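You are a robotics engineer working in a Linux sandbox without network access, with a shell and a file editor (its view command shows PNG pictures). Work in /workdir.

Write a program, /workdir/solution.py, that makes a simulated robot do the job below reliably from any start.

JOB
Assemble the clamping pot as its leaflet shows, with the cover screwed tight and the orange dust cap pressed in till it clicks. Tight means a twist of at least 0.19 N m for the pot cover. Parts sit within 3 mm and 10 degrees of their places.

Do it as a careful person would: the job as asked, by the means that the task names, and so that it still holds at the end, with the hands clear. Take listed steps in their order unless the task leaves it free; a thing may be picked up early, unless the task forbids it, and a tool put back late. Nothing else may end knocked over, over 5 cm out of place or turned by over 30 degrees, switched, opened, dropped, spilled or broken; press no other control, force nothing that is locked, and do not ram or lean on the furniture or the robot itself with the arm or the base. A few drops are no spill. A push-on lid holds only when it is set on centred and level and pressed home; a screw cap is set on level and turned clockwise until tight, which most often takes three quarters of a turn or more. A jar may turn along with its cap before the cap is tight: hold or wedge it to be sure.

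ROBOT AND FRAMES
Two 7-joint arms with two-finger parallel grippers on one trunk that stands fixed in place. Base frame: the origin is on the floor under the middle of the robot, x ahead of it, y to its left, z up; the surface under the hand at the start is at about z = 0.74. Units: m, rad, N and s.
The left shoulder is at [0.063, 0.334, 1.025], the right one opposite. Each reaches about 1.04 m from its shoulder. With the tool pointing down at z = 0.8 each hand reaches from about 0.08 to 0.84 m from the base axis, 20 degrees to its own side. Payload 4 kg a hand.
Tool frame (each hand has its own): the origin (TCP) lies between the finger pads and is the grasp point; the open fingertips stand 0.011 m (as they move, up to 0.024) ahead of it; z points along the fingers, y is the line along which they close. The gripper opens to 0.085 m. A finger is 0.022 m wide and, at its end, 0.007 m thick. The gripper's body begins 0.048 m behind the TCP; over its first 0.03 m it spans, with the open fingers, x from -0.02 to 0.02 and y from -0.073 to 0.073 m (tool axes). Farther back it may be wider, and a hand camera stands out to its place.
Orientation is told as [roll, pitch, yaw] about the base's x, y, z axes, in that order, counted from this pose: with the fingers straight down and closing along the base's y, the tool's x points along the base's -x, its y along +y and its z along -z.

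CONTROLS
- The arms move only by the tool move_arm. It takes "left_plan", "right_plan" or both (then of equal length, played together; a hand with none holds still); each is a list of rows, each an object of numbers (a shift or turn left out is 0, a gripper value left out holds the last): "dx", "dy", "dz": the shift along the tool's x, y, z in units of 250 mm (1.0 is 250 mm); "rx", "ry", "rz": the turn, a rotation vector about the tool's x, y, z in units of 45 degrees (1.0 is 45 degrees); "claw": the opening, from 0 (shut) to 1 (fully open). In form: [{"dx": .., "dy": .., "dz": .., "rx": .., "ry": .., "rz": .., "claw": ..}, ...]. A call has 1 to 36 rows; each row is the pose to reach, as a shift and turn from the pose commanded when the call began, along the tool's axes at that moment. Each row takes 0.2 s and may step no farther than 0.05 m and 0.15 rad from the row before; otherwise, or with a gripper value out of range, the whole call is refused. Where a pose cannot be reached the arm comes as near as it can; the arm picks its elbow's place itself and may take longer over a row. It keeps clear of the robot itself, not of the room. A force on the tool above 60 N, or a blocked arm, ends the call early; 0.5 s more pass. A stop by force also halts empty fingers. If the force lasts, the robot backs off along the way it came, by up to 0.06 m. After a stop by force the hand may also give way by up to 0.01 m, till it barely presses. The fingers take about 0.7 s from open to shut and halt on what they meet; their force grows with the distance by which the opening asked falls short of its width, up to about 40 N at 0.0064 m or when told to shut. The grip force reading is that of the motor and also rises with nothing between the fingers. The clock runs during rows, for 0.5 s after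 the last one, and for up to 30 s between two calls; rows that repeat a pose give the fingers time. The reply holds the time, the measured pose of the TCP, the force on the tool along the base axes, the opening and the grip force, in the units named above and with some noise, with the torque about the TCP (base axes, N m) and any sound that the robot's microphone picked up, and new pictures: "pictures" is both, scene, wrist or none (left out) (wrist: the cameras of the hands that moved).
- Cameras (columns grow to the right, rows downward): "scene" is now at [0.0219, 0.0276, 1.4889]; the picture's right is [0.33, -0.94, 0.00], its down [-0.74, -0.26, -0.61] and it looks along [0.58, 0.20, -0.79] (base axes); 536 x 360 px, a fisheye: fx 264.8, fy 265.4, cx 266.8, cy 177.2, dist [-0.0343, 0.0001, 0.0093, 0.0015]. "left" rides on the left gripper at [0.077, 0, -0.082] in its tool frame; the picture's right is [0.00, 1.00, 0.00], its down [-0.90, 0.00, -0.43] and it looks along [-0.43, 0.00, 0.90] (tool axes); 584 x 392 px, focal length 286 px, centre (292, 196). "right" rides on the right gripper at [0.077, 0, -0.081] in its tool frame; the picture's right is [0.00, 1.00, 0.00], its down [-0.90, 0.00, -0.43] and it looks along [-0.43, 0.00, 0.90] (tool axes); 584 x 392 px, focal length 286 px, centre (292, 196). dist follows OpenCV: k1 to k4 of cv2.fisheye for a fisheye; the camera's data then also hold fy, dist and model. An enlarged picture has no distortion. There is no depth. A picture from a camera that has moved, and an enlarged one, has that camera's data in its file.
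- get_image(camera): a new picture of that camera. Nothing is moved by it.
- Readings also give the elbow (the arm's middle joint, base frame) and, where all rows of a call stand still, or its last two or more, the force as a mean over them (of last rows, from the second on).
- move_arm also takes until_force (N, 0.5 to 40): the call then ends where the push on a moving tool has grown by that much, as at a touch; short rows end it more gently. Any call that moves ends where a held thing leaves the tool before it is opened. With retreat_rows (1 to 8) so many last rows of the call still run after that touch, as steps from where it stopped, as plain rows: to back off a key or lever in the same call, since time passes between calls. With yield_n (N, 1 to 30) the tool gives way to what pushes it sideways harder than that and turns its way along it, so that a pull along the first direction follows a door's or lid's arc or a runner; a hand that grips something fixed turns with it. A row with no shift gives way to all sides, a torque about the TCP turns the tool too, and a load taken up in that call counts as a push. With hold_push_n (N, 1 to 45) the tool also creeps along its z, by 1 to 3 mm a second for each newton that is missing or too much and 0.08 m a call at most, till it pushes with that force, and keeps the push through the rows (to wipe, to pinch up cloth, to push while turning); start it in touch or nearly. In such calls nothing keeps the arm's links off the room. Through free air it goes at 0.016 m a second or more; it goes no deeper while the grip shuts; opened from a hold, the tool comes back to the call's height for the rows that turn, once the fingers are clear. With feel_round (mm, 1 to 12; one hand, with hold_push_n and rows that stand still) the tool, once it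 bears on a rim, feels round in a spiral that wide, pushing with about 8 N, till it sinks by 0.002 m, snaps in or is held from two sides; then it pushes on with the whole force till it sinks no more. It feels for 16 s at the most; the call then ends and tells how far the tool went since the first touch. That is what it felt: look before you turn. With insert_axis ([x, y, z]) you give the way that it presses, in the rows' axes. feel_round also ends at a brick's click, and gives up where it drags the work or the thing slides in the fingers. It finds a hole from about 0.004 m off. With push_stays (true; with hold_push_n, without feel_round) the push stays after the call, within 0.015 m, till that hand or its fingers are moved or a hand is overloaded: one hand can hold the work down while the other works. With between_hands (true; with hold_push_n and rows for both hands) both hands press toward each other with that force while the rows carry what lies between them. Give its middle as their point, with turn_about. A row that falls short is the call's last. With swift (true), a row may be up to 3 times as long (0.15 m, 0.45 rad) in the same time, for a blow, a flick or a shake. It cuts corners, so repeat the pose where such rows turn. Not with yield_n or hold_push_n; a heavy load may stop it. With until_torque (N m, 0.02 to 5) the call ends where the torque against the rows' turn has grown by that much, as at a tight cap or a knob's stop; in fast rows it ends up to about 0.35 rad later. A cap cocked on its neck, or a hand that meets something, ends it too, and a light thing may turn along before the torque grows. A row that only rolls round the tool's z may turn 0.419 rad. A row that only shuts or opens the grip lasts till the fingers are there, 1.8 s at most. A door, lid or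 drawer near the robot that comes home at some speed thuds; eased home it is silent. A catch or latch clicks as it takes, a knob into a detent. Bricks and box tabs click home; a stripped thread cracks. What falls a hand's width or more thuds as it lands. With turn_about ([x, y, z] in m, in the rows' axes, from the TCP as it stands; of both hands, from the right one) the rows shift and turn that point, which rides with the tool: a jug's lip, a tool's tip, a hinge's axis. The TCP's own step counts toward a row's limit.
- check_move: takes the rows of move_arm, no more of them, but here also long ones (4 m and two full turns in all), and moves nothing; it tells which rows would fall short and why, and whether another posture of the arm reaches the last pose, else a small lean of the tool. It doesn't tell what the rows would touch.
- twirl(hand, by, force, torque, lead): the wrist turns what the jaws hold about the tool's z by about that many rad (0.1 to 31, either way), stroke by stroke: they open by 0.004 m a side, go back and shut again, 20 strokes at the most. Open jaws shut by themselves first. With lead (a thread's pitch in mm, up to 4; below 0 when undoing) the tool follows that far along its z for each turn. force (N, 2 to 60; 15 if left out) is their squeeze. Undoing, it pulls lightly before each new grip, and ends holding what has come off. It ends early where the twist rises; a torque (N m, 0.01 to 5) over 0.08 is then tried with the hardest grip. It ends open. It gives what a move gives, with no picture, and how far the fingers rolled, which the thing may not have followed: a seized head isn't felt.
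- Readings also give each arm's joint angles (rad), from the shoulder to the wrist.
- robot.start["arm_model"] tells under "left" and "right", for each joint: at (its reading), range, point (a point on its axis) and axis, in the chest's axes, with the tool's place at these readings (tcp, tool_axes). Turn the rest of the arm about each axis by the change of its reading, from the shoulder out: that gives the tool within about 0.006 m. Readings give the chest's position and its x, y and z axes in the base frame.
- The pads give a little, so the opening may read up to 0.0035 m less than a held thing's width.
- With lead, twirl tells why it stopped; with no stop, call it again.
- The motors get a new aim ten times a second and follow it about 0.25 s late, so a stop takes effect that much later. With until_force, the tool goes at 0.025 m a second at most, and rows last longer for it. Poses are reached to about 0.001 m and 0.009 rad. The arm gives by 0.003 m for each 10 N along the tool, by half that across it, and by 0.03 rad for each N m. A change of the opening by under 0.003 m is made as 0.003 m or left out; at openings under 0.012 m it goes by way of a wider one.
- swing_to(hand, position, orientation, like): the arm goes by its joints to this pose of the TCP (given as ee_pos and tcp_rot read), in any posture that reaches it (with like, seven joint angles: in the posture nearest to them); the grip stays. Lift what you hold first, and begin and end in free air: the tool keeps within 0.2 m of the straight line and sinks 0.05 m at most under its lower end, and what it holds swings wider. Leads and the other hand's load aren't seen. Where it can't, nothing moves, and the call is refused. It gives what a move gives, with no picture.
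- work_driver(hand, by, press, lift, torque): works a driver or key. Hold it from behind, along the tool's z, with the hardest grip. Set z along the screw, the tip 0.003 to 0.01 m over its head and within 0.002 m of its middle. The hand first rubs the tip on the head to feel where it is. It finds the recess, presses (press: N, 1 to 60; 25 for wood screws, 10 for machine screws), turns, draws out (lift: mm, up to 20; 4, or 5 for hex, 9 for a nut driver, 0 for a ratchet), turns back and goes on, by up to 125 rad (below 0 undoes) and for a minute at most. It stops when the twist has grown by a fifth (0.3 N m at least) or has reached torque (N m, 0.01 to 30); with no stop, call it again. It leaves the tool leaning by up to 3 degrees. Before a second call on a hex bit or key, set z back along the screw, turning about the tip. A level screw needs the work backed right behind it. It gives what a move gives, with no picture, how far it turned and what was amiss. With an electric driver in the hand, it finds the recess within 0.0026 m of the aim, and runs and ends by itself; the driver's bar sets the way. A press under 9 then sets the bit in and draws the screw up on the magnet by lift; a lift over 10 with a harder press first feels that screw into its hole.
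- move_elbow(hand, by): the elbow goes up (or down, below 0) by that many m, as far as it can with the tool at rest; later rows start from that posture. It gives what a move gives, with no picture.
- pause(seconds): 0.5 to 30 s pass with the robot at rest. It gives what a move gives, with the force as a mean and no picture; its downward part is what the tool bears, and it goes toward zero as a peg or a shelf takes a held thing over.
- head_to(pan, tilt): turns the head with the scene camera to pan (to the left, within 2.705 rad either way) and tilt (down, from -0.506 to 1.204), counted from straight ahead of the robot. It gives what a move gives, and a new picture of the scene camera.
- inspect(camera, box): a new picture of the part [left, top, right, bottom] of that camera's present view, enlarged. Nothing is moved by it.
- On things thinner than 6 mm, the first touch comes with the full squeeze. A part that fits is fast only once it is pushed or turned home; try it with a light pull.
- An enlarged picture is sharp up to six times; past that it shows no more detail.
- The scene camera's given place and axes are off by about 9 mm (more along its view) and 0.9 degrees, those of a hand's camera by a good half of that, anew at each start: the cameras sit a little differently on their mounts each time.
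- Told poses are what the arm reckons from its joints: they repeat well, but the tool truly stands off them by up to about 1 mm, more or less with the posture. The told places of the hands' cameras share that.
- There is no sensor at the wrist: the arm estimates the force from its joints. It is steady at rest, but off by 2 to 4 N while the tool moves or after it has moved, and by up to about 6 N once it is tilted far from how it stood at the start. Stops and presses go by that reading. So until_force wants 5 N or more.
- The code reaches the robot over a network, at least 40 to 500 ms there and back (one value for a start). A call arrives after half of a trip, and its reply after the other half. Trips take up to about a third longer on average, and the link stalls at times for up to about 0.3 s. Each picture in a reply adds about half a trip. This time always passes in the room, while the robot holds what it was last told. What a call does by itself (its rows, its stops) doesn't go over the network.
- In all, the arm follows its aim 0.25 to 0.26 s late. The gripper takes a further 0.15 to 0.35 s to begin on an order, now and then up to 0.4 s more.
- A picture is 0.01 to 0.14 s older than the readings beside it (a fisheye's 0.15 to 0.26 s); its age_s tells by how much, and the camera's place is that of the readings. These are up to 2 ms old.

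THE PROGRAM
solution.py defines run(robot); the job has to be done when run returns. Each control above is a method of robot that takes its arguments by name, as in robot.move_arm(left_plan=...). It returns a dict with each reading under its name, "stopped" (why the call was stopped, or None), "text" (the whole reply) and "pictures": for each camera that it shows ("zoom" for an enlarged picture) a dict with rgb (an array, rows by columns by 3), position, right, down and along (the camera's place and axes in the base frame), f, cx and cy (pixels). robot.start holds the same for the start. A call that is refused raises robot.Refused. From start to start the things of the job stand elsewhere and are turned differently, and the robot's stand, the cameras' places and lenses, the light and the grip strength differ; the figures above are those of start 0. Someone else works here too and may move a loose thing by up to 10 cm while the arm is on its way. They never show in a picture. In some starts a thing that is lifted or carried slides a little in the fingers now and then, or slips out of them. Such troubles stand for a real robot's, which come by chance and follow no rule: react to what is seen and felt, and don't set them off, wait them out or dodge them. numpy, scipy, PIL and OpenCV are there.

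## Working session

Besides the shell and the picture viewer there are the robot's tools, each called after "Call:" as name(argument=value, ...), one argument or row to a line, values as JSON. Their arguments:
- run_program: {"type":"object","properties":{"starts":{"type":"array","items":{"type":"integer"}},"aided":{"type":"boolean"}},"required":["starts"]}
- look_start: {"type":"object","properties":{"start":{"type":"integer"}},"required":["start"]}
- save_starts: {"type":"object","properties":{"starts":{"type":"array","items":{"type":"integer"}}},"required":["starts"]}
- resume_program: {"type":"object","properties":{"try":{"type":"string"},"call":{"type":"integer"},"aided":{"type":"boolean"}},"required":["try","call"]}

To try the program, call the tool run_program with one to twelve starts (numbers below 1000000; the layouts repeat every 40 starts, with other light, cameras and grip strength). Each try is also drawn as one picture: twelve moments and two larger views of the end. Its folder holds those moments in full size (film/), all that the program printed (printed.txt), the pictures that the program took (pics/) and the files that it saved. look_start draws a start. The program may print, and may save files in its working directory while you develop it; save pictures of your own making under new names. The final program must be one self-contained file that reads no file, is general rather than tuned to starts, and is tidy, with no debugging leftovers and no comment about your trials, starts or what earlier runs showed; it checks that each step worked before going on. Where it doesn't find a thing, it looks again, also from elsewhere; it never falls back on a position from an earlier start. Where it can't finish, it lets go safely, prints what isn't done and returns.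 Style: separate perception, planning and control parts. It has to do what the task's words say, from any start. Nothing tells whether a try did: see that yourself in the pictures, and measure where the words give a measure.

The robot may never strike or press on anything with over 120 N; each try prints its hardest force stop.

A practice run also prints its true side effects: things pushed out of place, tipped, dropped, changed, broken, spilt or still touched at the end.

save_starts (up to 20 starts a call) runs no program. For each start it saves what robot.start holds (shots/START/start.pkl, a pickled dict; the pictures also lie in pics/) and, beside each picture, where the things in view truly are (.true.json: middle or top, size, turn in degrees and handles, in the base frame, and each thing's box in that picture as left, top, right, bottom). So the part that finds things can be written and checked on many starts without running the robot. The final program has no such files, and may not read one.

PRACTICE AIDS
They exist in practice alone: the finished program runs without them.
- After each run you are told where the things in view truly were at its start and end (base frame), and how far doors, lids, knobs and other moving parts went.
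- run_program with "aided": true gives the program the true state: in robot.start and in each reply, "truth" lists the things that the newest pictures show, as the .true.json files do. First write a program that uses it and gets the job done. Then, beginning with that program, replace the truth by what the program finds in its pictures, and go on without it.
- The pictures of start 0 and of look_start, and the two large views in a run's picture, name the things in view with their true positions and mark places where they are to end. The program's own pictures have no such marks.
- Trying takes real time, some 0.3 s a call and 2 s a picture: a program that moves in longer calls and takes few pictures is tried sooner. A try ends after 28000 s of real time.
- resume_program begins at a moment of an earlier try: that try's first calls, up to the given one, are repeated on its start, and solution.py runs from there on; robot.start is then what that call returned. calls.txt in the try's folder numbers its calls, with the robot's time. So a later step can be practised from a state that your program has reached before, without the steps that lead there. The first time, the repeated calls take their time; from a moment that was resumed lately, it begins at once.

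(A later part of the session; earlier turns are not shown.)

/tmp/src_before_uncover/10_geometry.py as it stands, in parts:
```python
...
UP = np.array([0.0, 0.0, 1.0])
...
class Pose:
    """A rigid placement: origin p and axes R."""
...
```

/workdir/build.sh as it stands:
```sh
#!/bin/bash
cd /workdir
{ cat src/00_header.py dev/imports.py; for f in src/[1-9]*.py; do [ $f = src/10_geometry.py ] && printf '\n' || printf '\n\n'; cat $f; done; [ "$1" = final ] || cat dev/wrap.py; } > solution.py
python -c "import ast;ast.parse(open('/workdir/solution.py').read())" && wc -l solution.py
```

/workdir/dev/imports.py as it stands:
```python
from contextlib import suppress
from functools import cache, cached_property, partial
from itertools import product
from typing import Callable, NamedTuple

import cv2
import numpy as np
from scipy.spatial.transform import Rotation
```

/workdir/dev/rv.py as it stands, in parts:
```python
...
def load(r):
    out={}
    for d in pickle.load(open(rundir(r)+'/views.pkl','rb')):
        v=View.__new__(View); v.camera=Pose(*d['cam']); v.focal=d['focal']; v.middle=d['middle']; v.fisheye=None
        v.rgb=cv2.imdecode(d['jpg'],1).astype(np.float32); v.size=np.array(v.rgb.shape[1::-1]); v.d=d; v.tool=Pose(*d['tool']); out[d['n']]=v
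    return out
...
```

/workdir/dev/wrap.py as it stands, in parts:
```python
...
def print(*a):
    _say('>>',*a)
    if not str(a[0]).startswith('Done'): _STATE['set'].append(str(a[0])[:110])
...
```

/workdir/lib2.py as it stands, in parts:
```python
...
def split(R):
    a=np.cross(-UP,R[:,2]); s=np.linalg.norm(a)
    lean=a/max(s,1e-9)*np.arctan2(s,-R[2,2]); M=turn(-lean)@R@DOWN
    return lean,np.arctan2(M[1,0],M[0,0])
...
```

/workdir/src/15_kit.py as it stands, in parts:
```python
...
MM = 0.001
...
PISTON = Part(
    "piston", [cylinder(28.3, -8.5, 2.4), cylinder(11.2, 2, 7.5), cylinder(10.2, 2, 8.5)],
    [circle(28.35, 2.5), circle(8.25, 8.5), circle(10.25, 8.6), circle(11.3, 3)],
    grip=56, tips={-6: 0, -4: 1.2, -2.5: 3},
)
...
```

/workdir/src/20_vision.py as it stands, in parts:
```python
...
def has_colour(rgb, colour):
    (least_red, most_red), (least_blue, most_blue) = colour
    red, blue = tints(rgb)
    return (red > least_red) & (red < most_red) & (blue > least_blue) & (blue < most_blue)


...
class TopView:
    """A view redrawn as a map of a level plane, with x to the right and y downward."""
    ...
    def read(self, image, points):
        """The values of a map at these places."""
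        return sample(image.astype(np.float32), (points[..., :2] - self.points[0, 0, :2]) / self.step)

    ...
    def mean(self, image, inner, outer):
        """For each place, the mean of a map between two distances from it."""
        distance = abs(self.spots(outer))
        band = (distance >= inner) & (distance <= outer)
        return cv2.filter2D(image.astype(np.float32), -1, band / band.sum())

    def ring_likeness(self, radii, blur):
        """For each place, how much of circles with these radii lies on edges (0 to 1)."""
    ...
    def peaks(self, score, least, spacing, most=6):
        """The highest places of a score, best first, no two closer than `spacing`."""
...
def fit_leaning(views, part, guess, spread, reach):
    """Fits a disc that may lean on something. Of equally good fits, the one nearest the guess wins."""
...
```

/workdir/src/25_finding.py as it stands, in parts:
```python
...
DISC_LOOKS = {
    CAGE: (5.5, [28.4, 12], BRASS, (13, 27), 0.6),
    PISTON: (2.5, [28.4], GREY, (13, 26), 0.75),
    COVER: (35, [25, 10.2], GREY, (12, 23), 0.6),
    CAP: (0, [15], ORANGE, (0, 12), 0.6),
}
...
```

View /workdir/v/a.png

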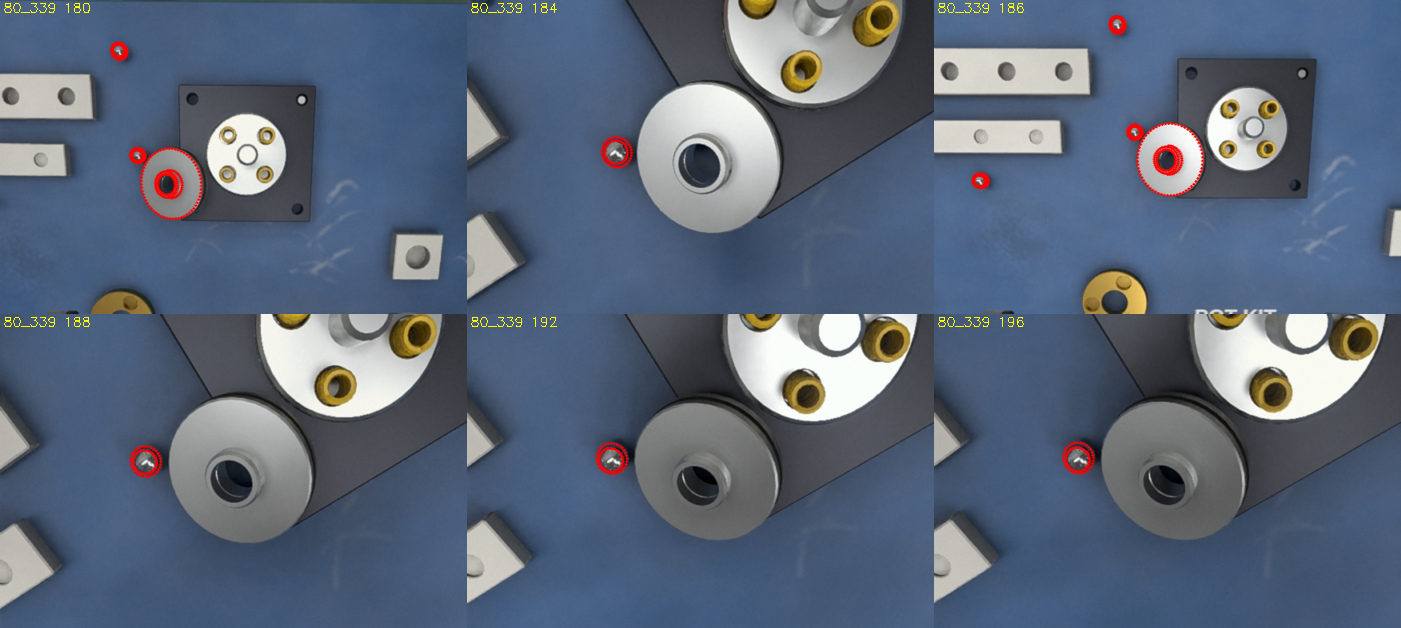

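```bash
cd /workdir && cat > dev/t_pis.py <<'EOF'
exec(open('/workdir/dev/rv.py').read().split("if __name__")[0])
V=load('80_339')
n,p,R=[i for i in V[180].d['items'] if i[0]=='piston'][0]; known=Pose(p,R); print(p, known.tilt)
for k in (184,188,192,196,200,204):
    v=V[k]; part=PISTON; face,radii,colour,band,least=DISC_LOOKS[part]; level=p[2]-part.half_height
    top=TopView(v,level+part.half_height+face*MM,.8*MM)
    t=top.mean(has_colour(top.rgb,colour),*np.multiply(band,MM)); sc=top.ring_likeness(np.multiply(radii,MM),1.5*MM)
    out=[]
    for q in top.peaks(sc*(t>.7),.05,part.radius,most=3):
        rd=lambda im:float(top.read(im,q[None,None])[0,0])
        pose,ql=fit_leaning([v],part,Pose(q-UP*face*MM),[6*MM,6*MM,8*MM],4*MM)
        out.append('\n   at %s ring %.2f tint %.2f -> q %.2f tilt %.2f z %.3f'%(((q-p)[:2]/MM).round(1),rd(sc),rd(t),ql,pose.tilt,pose.p[2]))
    pose,ql=fit_leaning([v],part,known,[6*MM,6*MM,8*MM],4*MM)
    print(k,*out,'\n   known -> q %.2f tilt %.2f d %s'%(ql,pose.tilt,((pose.p-p)/MM).round(1)))
EOF
python dev/t_pis.py; cat src/15_kit.py src/30_planning.py
```

```text
[0.52702519 0.03218913 0.76688539] 0.38720916228222013
184 
   at [-0.3 -2.4] ring 0.96 tint 1.00 -> q 0.70 tilt 0.08 z 0.765 
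   at [ 18.9 -60. ] ring 0.52 tint 0.71 -> q 0.44 tilt 0.00 z 0.769 
   at [ 42.1 -35.2] ring 0.19 tint 0.83 -> q 0.34 tilt 0.25 z 0.769 
   known -> q 1.00 tilt 0.39 d [-0.5 -0.7 -0.4]
188 
   at [-0.7 -2.9] ring 0.90 tint 1.00 -> q 0.70 tilt 0.33 z 0.769 
   at [ 17.7 -59.7] ring 0.51 tint 0.75 -> q 0.39 tilt 0.00 z 0.768 
   at [ 43.3 -34.1] ring 0.19 tint 0.84 -> q 0.26 tilt 0.00 z 0.767 
   known -> q 0.96 tilt 0.39 d [-0.6 -0.9 -0.5]
192 
   at [-0.4 -3.6] ring 0.81 tint 1.00 -> q 0.57 tilt 0.29 z 0.768 
   at [ 17.2 -61.2] ring 0.49 tint 0.75 -> q 0.42 tilt 0.11 z 0.769 
   at [ 42.  -36.4] ring 0.14 tint 0.88 -> q 0.42 tilt 0.00 z 0.767 
   known -> q 0.90 tilt 0.39 d [-0.8 -0.8 -0.2]
196 
   at [-0.5 -3.6] ring 0.80 tint 1.00 -> q 0.57 tilt 0.27 z 0.767 
   at [ 17.1 -60.4] ring 0.49 tint 0.73 -> q 0.38 tilt 0.26 z 0.772 
   at [ 41.9 -35.6] ring 0.15 tint 0.87 -> q 0.37 tilt 0.00 z 0.769 
   known -> q 0.88 tilt 0.40 d [-0.5 -1.   1.1]
200 
   at [ 0.  -3.8] ring 0.81 tint 1.00 -> q 0.60 tilt 0.28 z 0.767 
   at [ 17.6 -60.6] ring 0.49 tint 0.75 -> q 0.38 tilt 0.11 z 0.770 
   at [ 41.6 -36.6] ring 0.15 tint 0.89 -> q 0.38 tilt 0.00 z 0.767 
   known -> q 0.92 tilt 0.39 d [-0.8 -0.9 -0.5]
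204 
   at [-0.6 -3.7] ring 0.79 tint 1.00 -> q 0.57 tilt 0.27 z 0.768 
   at [ 17.  -60.5] ring 0.48 tint 0.75 -> q 0.38 tilt 0.00 z 0.766 
   at [ 42.6 -35.7] ring 0.14 tint 0.87 -> q 0.41 tilt 0.24 z 0.768 
   known -> q 0.92 tilt 0.39 d [-0.7 -0.9 -0.1]
# ======================================================================================
# The kit: shapes and measures
# ======================================================================================

MM = 0.001
TABLE_TOP = 0.740
BOARD_TOP = TABLE_TOP + 8 * MM
LEAFLET_WIDTH, LEAFLET_HEIGHT = 0.43, 0.265


class Prism(NamedTuple):
    """An upright box with rounded corners; with no half sides it is a cylinder."""

    low: float
    high: float
    radius: float = 0.0
    half: tuple = (0.0, 0.0)
    at: tuple = (0.0, 0.0)
    yaw: float = 0.0

    def aside(self, points):
        """Signed distance of points from the prism as seen from above."""
        x, y = points[..., 0] - self.at[0], points[..., 1] - self.at[1]
        cos, sin = np.cos(self.yaw), np.sin(self.yaw)
        u, v = abs(cos * x + sin * y) - self.half[0], abs(cos * y - sin * x) - self.half[1]
        outside = np.hypot(np.maximum(u, 0), np.maximum(v, 0))
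        return outside + np.minimum(np.maximum(u, v), 0) - self.radius

    def holds(self, points, depth):
        z = points[..., 2]
        return (self.aside(points) < -depth) & (z > self.low + depth) & (z < self.high - depth)

    def placed(self, pose):
        """An upright prism round this one, once it is moved to the pose (exact if that is level)."""
        ends = pose.apply([[*self.at, self.low], [*self.at, self.high]])
        sag = self.radius * np.sin(pose.tilt)
        heights = ends[:, 2].min() - sag, ends[:, 2].max() + sag
        middle = tuple(ends[:, :2].mean(0))
        if pose.tilt < 0.01:
            return Prism(*heights, self.radius, self.half, middle, self.yaw + pose.yaw)
        rounding = self.radius * np.cos(pose.tilt)
        half = gap(*ends) / 2, self.radius - rounding
        return Prism(*heights, rounding, half, middle, bearing(pose.axis))


def cylinder(radius, low, high, at=(0, 0)):
    """A cylinder from measures in mm."""
    return Prism(low * MM, high * MM, radius * MM, at=(at[0] * MM, at[1] * MM))


def box(half, low, high, at=(0, 0)):
    """A box from measures in mm."""
    return Prism(low * MM, high * MM, 0.0, (half[0] * MM, half[1] * MM), (at[0] * MM, at[1] * MM))


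def circle(radius, z, at=(0, 0)):
    """Points and tangents along a circular edge, from measures in mm."""
    angles = np.linspace(0, 2 * np.pi, 24 + int(1.4 * radius), endpoint=False)
    outward = np.stack([np.cos(angles), np.sin(angles), 0 * angles], axis=1)
    return np.stack([(radius * outward + [*at, z]) * MM, np.cross(UP, outward)])


def rectangle(half, z, at=(0, 0), per_side=16):
    """Points and tangents along the edges of a level rectangle, from measures in mm."""
    corners = np.array([(1, 1, 0), (-1, 1, 0), (-1, -1, 0), (1, -1, 0)]) * [*half, 0] + [*at, z]
    sides = [np.linspace(corners[k - 1], corners[k], per_side, endpoint=False) * MM for k in range(4)]
    return np.hstack([np.stack([side, unit(np.gradient(side, axis=0))]) for side in sides])


class Shape:
    """A solid body, the hollows in it, and the sharp edges that a camera can find on it."""

    def __init__(self, body, edges, hollows=()):
        self.body, self.edges, self.hollows = body, np.hstack(edges), hollows

    def edges_from(self, eye, up):
        return self.edges

    def outline(self, pose, eye):
        """Points and tangents of the edges that can be seen from `eye`, in the shape's axes."""
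        eye = pose.local(eye)
        edges = self.edges_from(eye, UP @ pose.R)
        steps = np.array([1, 2, 4, 7, 10, 14, 19, 25, 35]) * MM
        sight = edges[0] + steps[:, None, None] * unit(eye - edges[0])
        hidden = np.any([prism.holds(sight, 0.15 * MM) for prism in self.body], axis=(0, 1))
        return edges[:, ~hidden]


class Part(Shape):
    """A loose, round part. Its origin is its middle and its z axis is its axis.

    `grip` is its width where it is held (mm). `tips` gives the heights (mm) at which the
    fingertips may stand on it, each with a cost for how poorly they then hold.
    """

    def __init__(self, name, body, edges, grip, tips, hollows=()):
        super().__init__(body, edges, hollows)
        self.name, self.grip, self.tips = name, grip * MM, tips
        self.radius = max(prism.radius for prism in body)
        self.half_height = max(prism.high for prism in body)
        self.small = self.radius < 10 * MM
        self.ledge = max((prism.high for prism in body if prism.radius > self.grip / 2 + MM), default=-self.half_height)
        self.rims = [np.vstack([circle(prism.radius / MM, z / MM)[0] for z in prism[:2]]) for prism in body]
        self.surface = np.vstack(self.rims)

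    def stance(self, axes):
        """The height of the middle over a level support, for the part turned like this."""
        return -float((self.surface @ axes[2]).min())


class Ball(Part):
    """A mirror ball. Its edges are its contour and the image of the horizon on it."""

    def edges_from(self, eye, up):
        sight = unit(eye)
        ring = self.edges[0] / self.radius
        contour = ring @ turn(arc_between(UP, sight)).T
        horizon = unit(sight + ring @ turn(arc_between(UP, up)).T - 0.15 * up)
        loops = [np.stack([loop, np.roll(loop, 1, 0) - np.roll(loop, -1, 0)]) for loop in (contour, horizon)]
        return np.hstack(loops) * self.radius

    def outline(self, pose, eye):
        return self.edges_from(pose.local(eye), UP @ pose.R)


CORNERS = np.array([(1, 1), (-1, 1), (-1, -1), (1, -1)])
SPRING_POCKETS = 15 * CORNERS
BALL_POCKETS = [20.1 * heading(k * 2 * np.pi / 3)[:2] for k in range(3)]
PINS = 44 * CORNERS[1::2]
RACKS = [((17, 87.5), (45, 212.5)), ((13, 65), (-5, 215)), ((20, 20), (-85, -150))]

# The base and the board share their origin: the middle of the base's underside.
BASE = Shape(
    body=[box((55, 55), 0, 11.5), cylinder(33, 11, 21), cylinder(31.4, 11, 22), cylinder(7.5, 22, 46.5),
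          cylinder(6, 22, 48)],
    edges=[rectangle((55, 55), 0.3), rectangle((55.1, 55.1), 11.2), circle(31.4, 22.2), circle(6, 48),
           *(circle(7, 21.9, at) for at in SPRING_POCKETS), *(circle(3, 11.4, at) for at in PINS)],
    hollows=[cylinder(7, 13, 22, at) for at in SPRING_POCKETS],
)
BOARD_SLAB = box((149, 339), -8, 0, (-30, 0))
BOARD = Shape(
    body=[BOARD_SLAB, *(box(half, 0, 12, at) for half, at in RACKS)],
    edges=[rectangle(half, 11.9, at) for half, at in RACKS],
    hollows=[*(cylinder(7, 4, 12, (45, 145 + 45 * k)) for k in range(4)),
             *(cylinder(6, 8, 12, (-5, 170 + 45 * k)) for k in range(3)), cylinder(10.6, 4, 12, (-85, -150))],
)

SPRING = Part(
    "spring", [cylinder(6, -11, 11)],
    [circle(5.95, 9.5), circle(5.95, -9.5), circle(5.2, 11), circle(5.2, -11)],
    grip=12, tips={2.5: 0, 4.5: 1.5, 6.5: 4},
)
SPRING_HEAD = Shape([cylinder(6, 4, 11)], [circle(5.95, 9.5), circle(5.95, 4), circle(5.2, 11)])
PISTON = Part(
    "piston", [cylinder(28.3, -8.5, 2.4), cylinder(11.2, 2, 7.5), cylinder(10.2, 2, 8.5)],
    [circle(28.35, 2.5), circle(8.25, 8.5), circle(10.25, 8.6), circle(11.3, 3)],
    grip=56, tips={-6: 0, -4: 1.2, -2.5: 3},
)
CAGE = Part(
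    "cage", [cylinder(28.8, -5.5, 4.9), cylinder(28.3, -5.5, 5.5)],
    [circle(28.4, 5.5), circle(11.9, 5.5), *(circle(6.8, 5.5, at) for at in BALL_POCKETS)],
    grip=58, tips={-3: 0, -0.5: 1.2, 1.5: 3}, hollows=[cylinder(6.8, -1.5, 5.5, at) for at in BALL_POCKETS],
)
BALL = Ball("ball", [cylinder(6, -6, 6)], [circle(6, 0)], grip=12, tips={-3: 0, -4.5: 1})
COVER = Part(
    "cover", [cylinder(38, -35, 19), cylinder(36, -35, 21), cylinder(24.9, 21, 35)],
    [circle(10.2, 35.2), circle(24.9, 35.2), circle(36.1, 21.2), circle(38.1, 18.8)],
    grip=51.5, tips={23.5: 0, 26: 1.5},
)
CAP = Part(
    "dust cap", [cylinder(8.7, -11.5, 0), cylinder(10, -9.7, 11.5), cylinder(11, -1, 10.5), cylinder(15, -3, -0.5)],
    [circle(10, 12), circle(11, 10.5), circle(15, -0.4), circle(15.15, -2.8), circle(10, -9.7)],
    grip=22, tips={2: 0, 4: 1.5},
)
# The angles from upright at which a part rests once it has fallen over.
FALLEN_TILTS = {SPRING: [np.radians(90)], CAP: [np.radians(53), np.radians(110)]}

# Where the middles of the parts belong (m): in the base's axes, the balls in the cage's.
SPRING_SEATS = [Pose(np.r_[at, 24] * MM) for at in SPRING_POCKETS]
PISTON_SEAT = Pose([0, 0, 43.5 * MM])
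CAGE_SEAT = Pose([0, 0, 51.5 * MM])
BALL_SEATS = [Pose(np.r_[at, 4.5] * MM) for at in BALL_POCKETS]
COVER_SET_ON = Pose([0, 0, 52 * MM])
COVER_SEAT = Pose([0, 0, 47 * MM])
CAP_SET_IN = Pose([0, 0, 87 * MM])
CAP_SEAT = Pose([0, 0, 85.5 * MM])
THREAD_PITCH_MM = 1.5
# ======================================================================================
# Planning: reach, clearance, grips and ways
# ======================================================================================

UPPER_ARM, FOREARM, WRIST_TO_TCP = 0.4208, 0.3143, 0.3095
FULL_OPENING = 0.085
FINGER_HALF_WIDTH = 11 * MM


class Reach:
    """What one arm can do with its elbow up. `barred` lists places to which its wrist didn't get."""

    def __init__(self, shoulder):
        self.shoulder, self.barred = shoulder, []

    def wrist(self, tool):
        """Where the wrist is, counted from the shoulder."""
        return tool.p - WRIST_TO_TCP * tool.axis - self.shoulder

    def azimuth(self, point):
        return bearing(point - self.shoulder)

    def posture(self, tool):
        """Distance from shoulder to wrist, and the three wrist angles, for a pose of the tool."""
        span = self.wrist(tool)
        stretch = float(np.linalg.norm(span))
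        droop = np.arccos(np.clip((stretch**2 + FOREARM**2 - UPPER_ARM**2) / (2 * stretch * FOREARM), -1, 1))
        slope = np.arcsin(span[2] / stretch) - droop
        forearm = np.cos(slope) * heading(bearing(span)) + np.sin(slope) * UP
        hinge, level = unit(cross(forearm, tool.axis)), heading(bearing(span) + np.pi / 2)
        swivel = np.arctan2(cross(level, hinge) @ forearm, level @ hinge)
        roll = np.arctan2(cross(hinge, tool.R[:, 1]) @ tool.axis, -tool.R[:, 1] @ hinge)
        return stretch, swivel, np.arccos(np.clip(forearm @ tool.axis, -1, 1)), roll

    def strain(self, tool, headroom=0.07):
        """How awkward it is to hold a pose and to rise from it; infinite where that can't be done."""
        _, swivel, bend, roll = self.posture(tool)
        wrist = self.wrist(tool)
        stretch, across = np.linalg.norm(wrist + UP * headroom), -bearing(wrist) * np.sign(self.shoulder[1])
        placed_well = np.hypot(*wrist[:2]) > 0.28 and stretch < 0.722 and across < 1.3
        turned_well = 0.35 < bend < 1.85 and abs(roll) < 2.55 and abs(swivel) < 1.9
        if not (placed_well and turned_well) or any(np.linalg.norm(wrist - place) < 0.04 for place in self.barred):
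            return np.inf
        return 20 * max(stretch - 0.68, 0) + 4 * max(across - 1.1, 0) + 0.12 * roll**2 + 0.3 * swivel**2


def tip_ahead(width):
    """How far the fingertips stand ahead of the TCP at an opening."""
    return np.sqrt(0.05715**2 - (width / 2 - 0.0055) ** 2) - 0.0326


# Cross sections of a finger (mm): distance from its tip, thickness, half width.
FINGER = [(0, 7.2, 11), (2.5, 7.4, 11), (5, 7.8, 11), (7.5, 10.5, 11), (10, 13.5, 11), (14, 15.5, 11),
          (20, 16.5, 11), (28, 18, 12), (38, 22, 13), (48, 32, 14), (58, 34, 20)]
# Cross sections of the body, the wrist and the camera (mm, tool axes): half sides, z and middle.
HAND_BODY = [((20, 73), -48, (0, 0)), ((40, 73), -78, (0, 0)), ((42, 48), -120, (0, 0)), ((47, 47), -170, (0, 0)),
             ((50, 50), -230, (0, 0)), ((65, 65), -310, (0, 0)), ((22, 28), -74, (80, 0)), ((26, 28), -112, (86, 0))]


@cache
def hand_points(opening, grip):
    """Points on the hand, in the tool's axes, as it closes from `opening` to `grip`."""
    sections = [rectangle(half, z, at, 7)[0] for half, z, at in HAND_BODY]
    for back, thickness, half_width in FINGER:
        for side in (-1, 1):
            at = 0, side * (opening / MM + thickness) / 2
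            sections.append(rectangle((half_width, thickness / 2), tip_ahead(grip) / MM - back, at, 4)[0])
    return np.vstack(sections)


def clearance(solids, tools, points, enough):
    """For each pose of the tool, the room (up to `enough`) round points that ride with it.

    All that lies under a solid counts as solid, so a pose with room can be reached from straight
    above. Room above a solid counts double, as heights are known best and felt for.
    """
    world = np.array([tool.apply(points) for tool in tools])
    room = np.minimum(2 * (world[..., 2].min(1) - TABLE_TOP), enough)
    lowest, middle = world[..., 2].min(0), world.mean((0, 1))
    spread = np.linalg.norm((world - middle)[..., :2], axis=-1).max(0)
    for solid in solids:
        near = world[:, (lowest < solid.high + enough) & (spread + enough > solid.aside(middle))]
        if near.size:
            aside, above = solid.aside(near), 2 * (near[..., 2] - solid.high)
            apart = np.hypot(np.maximum(aside, 0), np.maximum(above, 0)) + np.minimum(np.maximum(aside, above), 0)
            room = np.minimum(room, apart.min(1))
    return room


class Grip(NamedTuple):
    """A way to hold a part: the poses of the tool that give it, and what speaks against it."""

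    cost: float
    opening: float
    tools: list


class Move(NamedTuple):
    """One arm takes a part at `pick` and lets it go at `goal`, with the tool at `place`.

    With no `opening`, the shut fingers push the part there instead.
< truncated lines 320-414 >
...oach_effort(bench, arm, tool):
    """The cost of bringing an arm to a grip; one like a grip that has missed costs more."""
    return 0.25 * angle_between(arm.aim.R, tool.R) + 0.8 * arm.parked + 3 * bench.misses_like(tool)


def plan_transfer(bench, arms, seen, target, grips):
    """The best move that takes a part to a target with one of these grips, or None."""
    solids, part, best = bench.solids(without=seen), seen.part, None

    def rate(arm, tools, points, enough, effort):
        merits = np.array([-arm.reach.strain(tool) - effort(tool) for tool in tools])
        able = np.flatnonzero(np.isfinite(merits))
        if len(able):
            room = clearance(solids, [tools[k] for k in able], points, enough)
            merits[able] += np.where(room < LEAST_ROOM, -np.inf, (room - enough) / MM)
        return merits

    arms = [arm for arm in arms if max(gap(arm.reach.shoulder, p) for p in (seen.pose.p, target.p)) < 0.92]
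    for grip in grips(seen):
        if best and best.merit > -grip.cost - 0.5:
            break
        points = hand_points(grip.opening, part.grip)
        for arm in arms:
            picks = rate(arm, grip.tools, points, 4 * MM, lambda tool: approach_effort(bench, arm, tool))
            for k in np.argsort(-picks)[: 8 if part is CAGE else 1]:
                if not np.isfinite(picks[k]):
                    break
                pick = grip.tools[k]
                goals, hold = goal_poses(seen, pick, target), seen.pose.inverse() @ pick
                parting = hand_points(parting_width(part), part.grip)
                places = rate(arm, [goal @ hold for goal in goals], parting, 3 * MM,
                              lambda tool: 0.1 * angle_between(pick.R, tool.R))
                merit, goal = picks[k] + places.max() - grip.cost, goals[places.argmax()]
                if np.isfinite(merit) and (best is None or merit > best.merit):
                    replan = partial(plan_transfer, bench, [arm], seen, target, grips)
                    best = Move(merit, arm, seen, grip.opening, pick, goal @ hold, goal, replan)
    return best


def parting_width(part):
    """How far the fingers open to let a part go."""
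    return part.grip + (6 if part.small else 10) * MM


def free_spots(bench, arms, seen):
    """Places on the board with room round them and in reach of both arms, best first."""
    x, y = np.meshgrid(np.arange(-0.15, 0.1, 0.02), np.arange(-0.28, 0.29, 0.02))
    spots = bench.base.apply(np.stack([x.ravel(), y.ravel(), 0 * x.ravel()], axis=1))
    slab, *solids = bench.solids(without=seen)
    room = np.min([-slab.aside(spots) + 0.01] + [solid.aside(spots) for solid in solids], axis=0) - seen.part.radius
    far = np.max([np.linalg.norm((spots - arm.reach.shoulder)[:, :2], axis=1) for arm in arms], axis=0)
    carried = np.linalg.norm(spots - seen.pose.p, axis=1)
    merits, chosen = np.minimum(room, 0.05) - 0.4 * np.maximum(far - 0.67, 0) - 0.02 * carried, []
    for k in np.argsort(-merits):
        if len(chosen) < 6 and room[k] > 0.012 and all(gap(spots[k], spot) > 0.05 for spot in chosen):
            chosen.append(spots[k])
    return chosen


def plan_set_aside(bench, arms, seen, grips, seat=None, least=-np.inf):
    """A move that stands a part on a free spot, from which one more can take it to a given seat.

    Both moves must have more than the `least` merit.
    """
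    for spot in free_spots(bench, arms, seen):
        move = plan_transfer(bench, arms, seen, Pose(spot + UP * seen.part.half_height), grips)
        onward = plan_onward(bench, arms, seen, move.goal, seat) if move and seat else move
        if onward and min(move.merit, onward.merit) > least:
            return move
    return None


def plan_put_down(bench, arm, held):
    """Where a held part can be put down safely, standing or lying as it is nearest to."""
    pose = held.pose
    axes = pose.R if held.lies else turn(arc_between(pose.axis * np.sign(pose.axis[2]), UP)) @ pose.R
    return Pose(free_spots(bench, [arm], held)[0] + UP * held.part.stance(axes), axes)


def plan_onward(bench, arms, seen, pose, seat):
    """The move to the seat that would follow once a part stands at `pose`."""
    there = Sighting(seen.part, pose)
    return plan_transfer(bench.with_moved(seen, there), arms, there, seat, grips_from_above)


def plan_raising(bench, arms, seen, seat):
    """A move that stands a fallen part up, or first lays it where and how that can be done."""
    part, (to_raise, to_lay) = seen.part, FALLEN_GRIPS[seen.part]
    if part is CAP or (abs(seen.pose.p[2] - SPRING.radius - BOARD_TOP) < 2 * MM and seen.pose.tilt > 1.5):
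        move = plan_set_aside(bench, arms, seen, to_raise, seat)
        if move and move.merit > -6:
            return move
    for spot in free_spots(bench, arms, seen):
        options = []
        for yaw in YAWS[:18:2] if part is SPRING else YAWS[::3]:
            axes = tipped(FALLEN_TILTS[part][0], yaw)
            there = Sighting(part, Pose(spot + UP * part.stance(axes), axes))
            raising = plan_set_aside(bench.with_moved(seen, there), arms, there, to_raise)
            if raising and raising.merit > -5:
                options.append((raising.merit, there.pose))
        for _, pose in sorted(options, key=lambda option: -option[0]):
            move = plan_transfer(bench, arms, seen, pose, to_lay)
            if move:
                return move
    return None


def lanes_into_the_open(bench, seen):
    """Straight lanes, as rows of points, along which a small part can roll to where it has room."""
    level = bench.support(seen.pose.p, seen.part)
    walls = [solid for solid in bench.solids(without=seen) if solid.high > level + 2 * MM]
    for yaw in bench.base.yaw + YAWS:
        lane = seen.pose.p + np.arange(0, 0.14, 5 * MM)[:, None] * heading(yaw)
        room = np.min([wall.aside(lane) for wall in walls], axis=0) - seen.part.radius
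        end = np.argmax(room > 0.016)
        if end and room[:end].min() > -1.5 * MM and bench.support(lane[end], seen.part) == level:
            yield lane[: end + 1]


def plan_push(bench, arms, seen):
    """A move that pushes a small part that is hemmed in out into the open, or None."""
    solids, options, best = bench.solids(without=seen), [], None
    leading_corner = Pose([FINGER_HALF_WIDTH, 0, tip_ahead(0.0)])
    for lane, arm, lean in product(lanes_into_the_open(bench, seen), arms, (0, 0.2, 0.4)):
        yaw = bearing(lane[-1] - lane[0])
        for aside, tips in product(range(-4, 5), (-3, -1, 1)):
            behind = turn(UP * yaw) @ [-seen.part.half_height - (5 + 10 * lean) * MM, aside * MM, tips * MM]
            hand = Pose(behind, attitude(yaw + np.pi, -lean)) @ leading_corner.inverse()
            first, last = hand.shifted(lane[0]), hand.shifted(lane[-1])
            cost = max(map(arm.reach.strain, (first, last))) + approach_effort(bench, arm, first)
            options.append((cost + 4 * lean + 0.1 * (len(lane) + abs(aside) + tips), arm, hand, lane))
    for cost, arm, hand, lane in sorted(options, key=lambda option: option[0]):
        if np.isinf(cost) or best and best.merit > -cost:
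            break
        tools = [hand.shifted(point) for point in lane]
        room = clearance(solids, tools, hand_points(0.0, 0.0), 2.5 * MM).min()
        merit = (room - 2.5 * MM) / MM - cost
        if room > LEAST_ROOM and (best is None or merit > best.merit):
            replan = partial(plan_push, bench, [arm], seen)
            best = Move(merit, arm, seen, 0.0, tools[0], tools[-1], Pose(lane[-1], seen.pose.R), replan)
    return best


def plan_uncovering(bench, arms, point, yaw):
    """An arm and the way of its tool to take a fold of cloth, which is open against `yaw`, off a ball; or None."""
    solids, tips, options = bench.solids(clutter=False), Pose([0, 0, tip_ahead(0.0)]), []
    for lean, arm, side in product(np.arange(0.3, 0.9, 0.1), arms, (-1, 1)):
        axes = turn(-lean * heading(yaw + np.pi / 2)) @ attitude(yaw + side * np.pi / 2)
        pinch = Pose(point, axes).raised(MM + 0.03 * np.sin(lean)) @ tips.inverse()
        way = [pinch.shifted((beyond * heading(yaw) + up * UP) * MM) for beyond, up in CLOTH_WAY]
        options.append((max(map(arm.reach.strain, way)) + 4 * lean + 0.5 * arm.parked, arm, way))
    for cost, arm, way in sorted(options, key=lambda option: option[0]):
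        if np.isfinite(cost) and clearance(solids, way[:1], hand_points(CLOTH_OPENING, 0.0), MM)[0] > LEAST_ROOM:
            return arm, way
    return None


def plan_next_move(bench, arms, seen, seat):
    """The next move on a part's way to its seat; that may be to clear another part off it."""
    riders = bench.riders(seen)
    if not riders:
        if seen.lies:
            move = plan_raising(bench, arms, seen, seat)
        else:
            move = plan_transfer(bench, arms, seen, seat, grips_from_above)
            if move is None and seen.part is BALL:
                # Let go a little higher, a ball leaves the hand room to lean towards a far pocket.
                seat = seat.raised(1.5 * MM)
                move = plan_transfer(bench, arms, seen, seat, grips_from_above)
            if move is None or move.merit < -5:
                relay = plan_set_aside(bench, arms, seen, grips_from_above, seat, move.merit + 2 if move else -np.inf)
                if relay:
                    return relay
            move = move and move._replace(final=True)
        if (seen.part is BALL or seen.part.small and seen.lies) and (move is None or move.merit < -9):
            move = plan_push(bench, arms, seen) or move
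        if move:
            return move
    for other in riders or bench.neighbours(seen):
        if other.lies:
            move = plan_raising(bench, arms, other, None)
        else:
            move = plan_set_aside(bench, arms, other, grips_from_above)
        if move:
            return move
    return None


def tool_for(goal, tool, held, part):
    """The pose of the tool nearest in attitude to `tool` that brings a held part to its goal."""
    axes = turn(arc_between(tool.R @ held.axis, goal.axis)) @ tool.R
    if part is CAGE:
        axes = turn(UP * wrap(goal.yaw - bearing(axes @ held.R[:, 0]), 2 * np.pi / 3)) @ axes
    return Pose(goal.p - axes @ held.p, axes)


def plan_view(arm, solids, point, distance, yaw, slant, pitch):
    """A pose of the tool from which its camera sees a point, `slant` short of the tool's axis, or None.

    The tool leans where the point is far or near, and keeps farther off where things are in the way.
    """
    points = hand_points(FULL_OPENING, FULL_OPENING)
    for farther, lean in product((0, 0.03, 0.06), sorted(np.arange(-8, 13) * 0.06, key=abs)):
        axes = turn(-lean * heading(arm.reach.azimuth(point) + np.pi / 2)) @ attitude(yaw, pitch)
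        sight = axes @ [-np.sin(slant), 0, np.cos(slant)]
        tool = Pose(point - (distance + farther) * sight - axes @ arm.mount.p, axes)
        if np.isfinite(arm.reach.strain(tool, 0.02)) and clearance(solids, [tool], points, 0.02)[0] > 0.015:
            return tool
    return None


def plan_low_view(arms, solids, point, yaw):
    """An arm and a pose of its tool from which its camera sees a point from low down, looking towards `yaw`."""
    points, options = hand_points(FULL_OPENING, FULL_OPENING), []
    sight = np.sin(LOW_SIGHT) * heading(yaw) - np.cos(LOW_SIGHT) * UP
    for arm, lean, aside, twist in product(arms, np.arange(0.2, 1.1, 0.15), (-0.8, -0.4, 0, 0.4, 0.8), YAWS[::2]):
        axes = turn(-lean * heading(yaw + aside + np.pi / 2)) @ attitude(twist)
        column, row = arm.lens.pixels(sight @ axes @ arm.mount.R) / arm.lens.size
        if 0.17 < column < 0.83 and 0.17 < row < 0.45:
            for distance in (0.22, 0.26, 0.3, 0.35):
                tool = Pose(point - distance * sight - axes @ arm.mount.p, axes)
                options.append((arm.reach.strain(tool) + 10 * distance + 0.5 * arm.parked, arm, tool))
    for cost, arm, tool in sorted(options, key=lambda option: option[0]):
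        if np.isfinite(cost) and clearance(solids, [tool], points, 0.02)[0] > 0.015:
            return arm, tool
    return None


def raised_clear(solids, tool, points, room, least):
    """The pose straight above `tool`, by `least` or more, at which the points have this much room."""
    above = [tool.raised(rise) for rise in np.arange(least, 0.15, 2 * MM)]
    clear = clearance(solids, above, points, room) >= room
    return above[np.argmax(clear)] if clear.any() else above[0]


def between(reach, start, goal, step):
    """Poses from start to goal at most `step` apart, turning the way round that the wrist allows."""
    (lean, yaw), (lean_to, yaw_to) = lean_and_yaw(start.R), lean_and_yaw(goal.R)

    def line(spin):
        swing = abs(spin) + np.linalg.norm(lean_to - lean)
        count = int(np.ceil(max(np.linalg.norm(goal.p - start.p) / step, swing / 0.14, 1)))
        return [
            Pose((1 - k) * start.p + k * goal.p, turn((1 - k) * lean + k * lean_to) @ attitude(yaw + k * spin))
            for k in np.arange(1, count + 1) / count
        ]

    spin = wrap(yaw_to - yaw)
    roll = np.unwrap([reach.posture(pose)[3] for pose in [start] + line(spin)])[-1]
    return line(spin + wrap(roll) - roll)


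def least_heights(solids, tools, points, aside, above):
    """For each pose of the tool, the lowest height at which points that ride with it pass over all solids."""
    world = np.array([tool.apply(points) for tool in tools])
    ground = np.full(world.shape[:2], TABLE_TOP)
    for solid in solids:
        ground = np.maximum(ground, np.where(solid.aside(world) < aside, solid.high, 0))
    return np.array([tool.p[2] for tool in tools]) + (ground + above - world[..., 2]).max(1)


def plan_route(reach, solids, start, goal, points, step, above):
    """Poses along a low way from start to goal, on which the points stay well above all solids.

    The way bends towards the robot where it would else have to climb.
    """
    options = []
    for bend in (0, 0.06, 0.12, 0.18):
        corners = [start, start.shifted([-bend, 0, 0]), goal.shifted([-bend, 0, 0]), goal] if bend else [start, goal]
        way = [start] + [pose for a, b in zip(corners, corners[1:]) for pose in between(reach, a, b, step)]
        needed = np.maximum(least_heights(solids, way, points, 0.01 + step / 2, above), min(start.p[2], goal.p[2]))
        climb = max(needed.max() - max(start.p[2], goal.p[2]) - 0.04, 0)
        needed[[0, -1]] = np.maximum(needed[[0, -1]], [start.p[2], goal.p[2]])
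        rows = np.arange(len(way))
        heights = (needed - 0.7 * step * abs(rows - rows[:, None])).max(1)
        options.append((climb + bend / 10, [pose.at_height(z) for pose, z in zip(way, heights)]))
        if not climb:
            break
    way = min(options, key=lambda option: option[0])[1]
    return between(reach, start, way[0], step / 2) + way + between(reach, way[-1], goal, step / 2)
```

```bash
cd /workdir && sed -n 92,200p src/30_planning.py; cat dev/mk_resume.py; cat dev/wrap.py
```

```text
    cost: float
    opening: float
    tools: list


class Move(NamedTuple):
    """One arm takes a part at `pick` and lets it go at `goal`, with the tool at `place`.

    With no `opening`, the shut fingers push the part there instead.
    `replan` gives the same errand anew for that arm, once the part has been measured better.
    """

    merit: float
    arm: "Arm"
    seen: Sighting
    opening: float
    pick: Pose
    place: Pose
    goal: Pose
    replan: Callable
    final: bool = False


YAWS = np.arange(36) * np.pi / 18
PITCHES = np.arange(-5, 6) * 0.15
LEAST_ROOM = 0.7 * MM
STEEP_PITCH = np.radians(60)
LOW_SIGHT = np.radians(66)
CLOTH_OPENING = 0.045
# The fingertips' way with a fold of cloth (mm, beyond the ball and up): pinch, sweep out, lift, draw back, lay down.
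CLOTH_WAY = [(-8, 0), (-26, 0), (-26, 25), (37, 25), (37, 5)]


def openings(part):
    """Openings before a grip, with their costs."""
    margins = [(0, 10), (1.0, 6), (2.0, 4)] if part.small else [(0, 15), (1.2, 8)]
    return [(cost, part.grip + margin * MM) for cost, margin in margins]


def grips_from_above(seen):
    """Grips across a part whose axis points more or less up, cheapest first."""
    part, pose = seen.part, seen.pose
    upright = Pose(pose.p, turn(arc_between(UP, pose.axis * np.sign(pose.axis[2]))))
    asides = (0, 3, -3, 6, -6, 8, -8, 10, -10) if part.small else (0,)
    priced = []
    for (cost, opening), (tips, shallow), pitch, aside in product(openings(part), part.tips.items(), PITCHES, asides):
        lowest_corner = tips * MM - (FINGER_HALF_WIDTH - aside * MM * np.sign(pitch)) * abs(np.sin(pitch))
        off_middle = abs((-tips if part is BALL else 4) * np.sin(pitch) - aside)
        deep_enough = part is not BALL or -tips * np.cos(pitch) > 2.4
        if lowest_corner > part.ledge + 0.4 * MM and off_middle < 8.2 and deep_enough:
            priced.append((cost + shallow + 5 * abs(pitch) + 0.2 * off_middle, opening, tips, pitch, aside))
    for cost, opening, tips, pitch, aside in sorted(priced):
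        back = Pose([aside * MM, 0, -tip_ahead(part.grip)])
        yield Grip(cost, opening, [upright @ Pose(UP * tips * MM, attitude(yaw, pitch)) @ back for yaw in YAWS])


def grips_of_lying(seen):
    """Grips straight down on a lying spring, cheapest first."""
    yaws = bearing(seen.pose.axis) + np.array([0, np.pi])
    choices = product(openings(SPRING), (-3, -1), (0, 0.2, -0.2, 0.4, -0.4), (0, 5, -5, 10, -10))
    priced = [(cost + 0.6 * (tips + 3) + 5 * abs(pitch) + 0.15 * abs(aside), opening, tips, pitch, aside)
              for (cost, opening), tips, pitch, aside in choices]
    for cost, opening, tips, pitch, aside in sorted(priced):
        back = Pose([aside * MM, 0, -tip_ahead(SPRING.grip)])
        yield Grip(cost, opening, [Pose(seen.pose.p + UP * tips * MM, attitude(yaw, pitch)) @ back for yaw in yaws])


def grips_to_raise(seen):
    """Slanting grips on one end of a lying spring, from which the hand can stand it on the other."""
    corner = Pose([FINGER_HALF_WIDTH, 0, -tip_ahead(SPRING.grip)])
    yaws = bearing(seen.pose.axis) + np.array([0, np.pi])
    tools = [Pose(seen.pose.p + 5 * MM * heading(yaw) - 4.3 * MM * UP, attitude(yaw, STEEP_PITCH)) for yaw in yaws]
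    yield Grip(0.0, SPRING.grip + 10 * MM, [tool @ corner for tool in tools])


def grips_on_head(seen):
    """Slanting grips on a fallen dust cap, with one corner of the fingertips close to its flange."""
    axes, yaw = turn(arc_between(UP, seen.pose.axis)), bearing(seen.pose.axis)
    pads = [Pose([side * (FINGER_HALF_WIDTH - 4.2 * MM), 0, 4.2 * MM - tip_ahead(CAP.grip)]) for side in (-1, 1)]
    for slant, height in [(0.5, 7), (0.75, 7), (1.0, 7), (1.25, 7), (1.55, 7), (1.85, 8.5)]:
        head, leans = seen.pose.apply(UP * height * MM), [attitude(yaw, -slant), attitude(yaw + np.pi, slant)]
        yield Grip(slant, CAP.grip + 15 * MM, [Pose(head, axes @ lean) @ pad for lean, pad in zip(leans, pads)])


# For a fallen part: the grips that stand it up, and those that lay it down elsewhere.
FALLEN_GRIPS = {SPRING: (grips_to_raise, grips_of_lying), CAP: (grips_on_head, grips_on_head)}


def goal_poses(seen, pick, target):
    """The poses that a part gripped at `pick` may take at a target, turned about the vertical."""
    axis = seen.pose.axis
    if target.tilt > np.pi / 4:
        swung = turn(UP * (bearing(target.axis) - bearing(axis))) @ seen.pose.R
        axes = turn(arc_between(swung[:, 2], target.axis)) @ swung
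        return [Pose(target.p, turn(UP * yaw) @ axes) for yaw in ((0, np.pi) if seen.part is SPRING else (0,))]
    if seen.part is SPRING and axis @ pick.axis > 0:
        axis = -axis
    axes = turn(arc_between(axis, target.axis)) @ seen.pose.R
    if seen.part is CAGE:
        return [Pose(target.p, turn(UP * yaw) @ target.R) for yaw in YAWS[::12]]
    return [Pose(target.p, turn(UP * yaw) @ axes) for yaw in YAWS]


def approach_effort(bench, arm, tool):
    """The cost of bringing an arm to a grip; one like a grip that has missed costs more."""
    return 0.25 * angle_between(arm.aim.R, tool.R) + 0.8 * arm.parked + 3 * bench.misses_like(tool)


"""python dev/mk_resume.py RUN exp.py : builds solution.py with the state of an earlier try at its tucked-ball look"""
import sys,re,os
a,b=sys.argv[1].split('_'); L=open('/workdir/runs/%03d_start%s/log.txt'%(int(a),b)).read().split('\n')
cal=[[eval(x) for x in re.findall(r'\[.*?\]',l)] for l in L if ' cal ' in l][-2:]
by=[l for l in L if 'board yaw' in l][0]; yaw=float(by.split('yaw')[1].split()[0]); off=eval(re.search(r'\[.*?\]',by).group(0))
t=([l for l in L if 'tucked (' in l]+['#0 [0,0,0]']*2)[1]; n=int(re.search(r'#(\d+)',t).group(1)); p=eval(re.search(r'\[.*?\]',t).group(0))
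src=f'''
def restore(robot):
    robot.start=dict(robot.start,pictures={{k:robot.get_image(camera=k)['pictures'][k] for k in ('left','right')}})
    job=Job(robot); cal={cal}
    job.bench=Bench(Pose(np.array(cal[0][2])*MM,turn(UP*{yaw})),[Prism(0.,.27,0.,(.05,.23),(.27,-.17))])
    job.bench.fitted=[Sighting(CAGE,job.bench.base@CAGE_SEAT)]
    job.bench.loose=[]
    job.arms[1].offset=np.array({off})*MM
    for arm,c in zip(job.arms,cal):
        arm.skew=Pose(np.array(c[0])*MM,turn(np.array(c[1])*MM)); arm.aim=arm.pose; arm.parked=arm.pose.p[2]>1.0
        if not arm.parked: job.arm=arm
    return job,Sighting(BALL,Pose(job.bench.base.p+np.array({p})*MM))
'''
os.system('cd /workdir && ./build.sh >/dev/null')
open('/workdir/solution.py','a').write(src+open(sys.argv[2]).read()); print('resume at',n)


# ---- development logging
import builtins as _b, pickle as _pk, traceback as _tb, time as _time
_LOG=open('log.txt','w'); _VIEWS=[]; _STATE={'job':None,'n':0,'set':[]}
def _say(*a):
    j=_STATE['job']; t=max(x.reading['clock'] for x in j.arms) if j else 0
    _b.print('%6.1f #%d'%(t,_STATE['n']),*a,file=_LOG,flush=True)
def print(*a):
    _say('>>',*a)
    if not str(a[0]).startswith('Done'): _STATE['set'].append(str(a[0])[:110])
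def _r(x,n=1): return np.round(np.array(x,float)*1000,n).tolist()
def _ps(p,rel=True):
    b=_STATE['job'].bench.base.p if rel else 0
    return '%s t%.0f y%.0f'%(_r(p.p-b),np.degrees(p.tilt),np.degrees(p.yaw))
def _hook(owner,name,after):
    f=getattr(owner,name) if owner else globals()[name]
    def g(*a,**k):
        r=f(*a,**k)
        try: after(r,*a,**k)
        except Exception: _say('LOGFAIL',_tb.format_exc())
        return r
    setattr(owner,name,g) if owner else globals().__setitem__(name,g)
class _Robot:
    def __init__(s,r): s.r=r; s.start=r.start; s.Refused=r.Refused
    def __getattr__(s,n):
        def g(**k):
            _STATE['n']+=1; o=getattr(s.r,n)(**k)
            if n=='inspect': _STATE['truth']=o.get('truth')
            h=[l for l in o['text'].split('\n') if l.startswith(('heard','fingers rolled')) or 'since the first' in l]
            if h or (o.get('stopped') and 'force on the tool changed' not in o['stopped']): _say('   ',n,(o.get('stopped') or '')[:110],h,o.get('heard',''))
            return o
        return g
def _look(v,arm,point,field):
    _VIEWS.append(dict(n=_STATE['n'],jpg=cv2.imencode('.png',v.rgb.clip(0,255).astype(np.uint8))[1],cam=(v.camera.p,v.camera.R),focal=v.focal,middle=v.middle,side=arm.side,tool=(arm.pose.p,arm.pose.R),width=arm.width,truth=_STATE.get('truth'),items=[])); v.rec=_VIEWS[-1]
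_NAMES={SPRING:'die spring',PISTON:'pot piston',CAGE:'ball cage',BALL:'steel ball',COVER:'pot cover',CAP:'dust cap'}
def _true(v,part,pose):
    T=v.rec['truth'] or []; c=[t for t in T if t['name']==_NAMES[part]]
    if not c or 'B' not in _STATE: return ''
    off=np.r_[(_STATE['B']-_STATE['job'].bench.base.p)[:2],0]; t=min(c,key=lambda t:np.linalg.norm(t['centre']-pose.p))
    return 'ERR%s tilt%s'%(_r(pose.p+off-t['centre']),t['tilt'])
def _item(v,part,pose): v.rec['items'].append((part.name,pose.p,pose.R))
_hook(Arm,'look',_look)
def _upd(r,bench,v,level=0):
    for s in r: _item(v,s.part,s.pose)
    _say('  see',' '.join('%s%s%s q%.1f'%(s.part.name[:3],_r(s.pose.p-bench.base.p,0 if len(r)>5 else 1),'t%.0f'%np.degrees(s.pose.tilt) if s.pose.tilt>.05 else '',s.quality) for s in r).replace('.0,',',').replace('.0]',']').replace(', ',','))
_hook(Bench,'update',_upd)
_hook(None,'calibrate',lambda r,V,P:_say('cal',len(V),_r(r[0].p),_r(Rotation.from_matrix(r[0].R).as_rotvec()),_ps(r[1],0),'yaw %.4f q%.2f'%(r[1].yaw,r[2])))
def _meas(r,a,b,bench,seen): _item(b,r.part,r.pose); _say('  measure',r.part.name,_ps(r.pose),'d',_r(r.pose.p-seen.pose.p),'q%.2f'%r.quality,_true(b,r.part,r.pose))
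_hook(None,'measure',_meas)
def _slip(v,part,tool,held):
    T=v.rec['truth'] or []; c=[t for t in T if t['name']==_NAMES[part]]; v.rec['held']=(part.name,held.p,held.R)
    if not c or 'B' not in _STATE: return ''
    off=np.r_[(_STATE['B']-_STATE['job'].bench.base.p)[:2],0]; p=(tool@held).p; t=min(c,key=lambda t:np.linalg.norm(t['centre']-p))
    return 'TRUEd%s'%_r(tool.local(t['centre']-off)-held.p)
def _hand(r,v,part,tool,held): _item(v,part,tool@r[0]); _say('  inhand d',_r(r[0].p-held.p),'rot %.1f'%np.degrees(angle_between(r[0].R,held.R)),'q%.2f'%r[1],_true(v,part,tool@r[0]),_slip(v,part,tool,held))
_hook(None,'measure_in_hand',_hand)
_hook(None,'find_tucked_ball',lambda r,v,b,p:_say('  tucked',r and (_ps(r.pose),round(r.quality,2),_true(v,BALL,r.pose))))
_hook(None,'find_clutter',lambda r,v,b,s:r and _say('  clutter',[round(float(x.aside(s.pose.p))*1000) for x in r]))
_hook(Job,'close_in',lambda m,*a:_say('MOVE',m.seen.part.name,m.arm.side,'final' if m.final else 'aside','merit %.1f open %.0f'%(m.merit,m.opening*1000),'pick',_ps(m.pick),'place',_ps(m.place)))
_hook(Arm,'feel_to',lambda r,arm,z,step,force:_say('  feel',r,'dz %.1f'%((arm.pose.p[2]-z)*1000),'dxy',_r((arm.pose.p-arm.aim.p)[:2]),'F',np.round(arm.read('ft_force')).tolist()))
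_hook(Arm,'home_in',lambda r,arm,g:np.linalg.norm(arm.pose.p-g.p)>.0004 and _say('  home',_r(arm.pose.p-g.p),'%.3f'%angle_between(arm.pose.R,g.R)))
_hook(Arm,'set_fingers',lambda r,arm,w:_say('  fingers %.1f -> %.1f'%(w*1000,arm.width*1000)))
_hook(Arm,'park',lambda r,arm:_say('park',arm.side,np.round(arm.read('joint angles'),2).tolist()))
_hook(Job,'empty_seats',lambda r,*a:_say('  empty',len(r)))
_hook(Job,'prepare',lambda r,j:_say('board yaw %.4f'%j.bench.base.yaw,'offset',_r(j.arms[1].offset)))
_hook(None,'height_over',lambda r,v,part,seat:_say('  height',r and round(r*1000,1),_true(v,part,seat)))
_init=Job.__init__
def _ini(s,r): _init(s,r); _STATE['job']=s
Job.__init__=_ini
_Set=Setback.__init__
def _seti(s,*a):
    _Set(s,*a); j=_STATE['job']; _say('   !',a[0],'q',np.round(j.arm.read('joint angles'),2).tolist(),'at',_r(j.arm.pose.p,0))
Setback.__init__=_seti
_run=run
def run(robot):
    for t in robot.start.get('truth',[]):
        if t['name']=='clamping pot base': _STATE['B']=np.array(t['centre'])
    try: _run(_Robot(robot))
    except Exception: _say(_tb.format_exc()); _STATE['set'].append('CRASH '+_tb.format_exc()[-300:])
    _pk.dump(_VIEWS,open('views.pkl','wb')); _say('end cpu %.0f'%_time.process_time())
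    _b.print('; '.join(_STATE['set'])[-500:] or 'clean')
```

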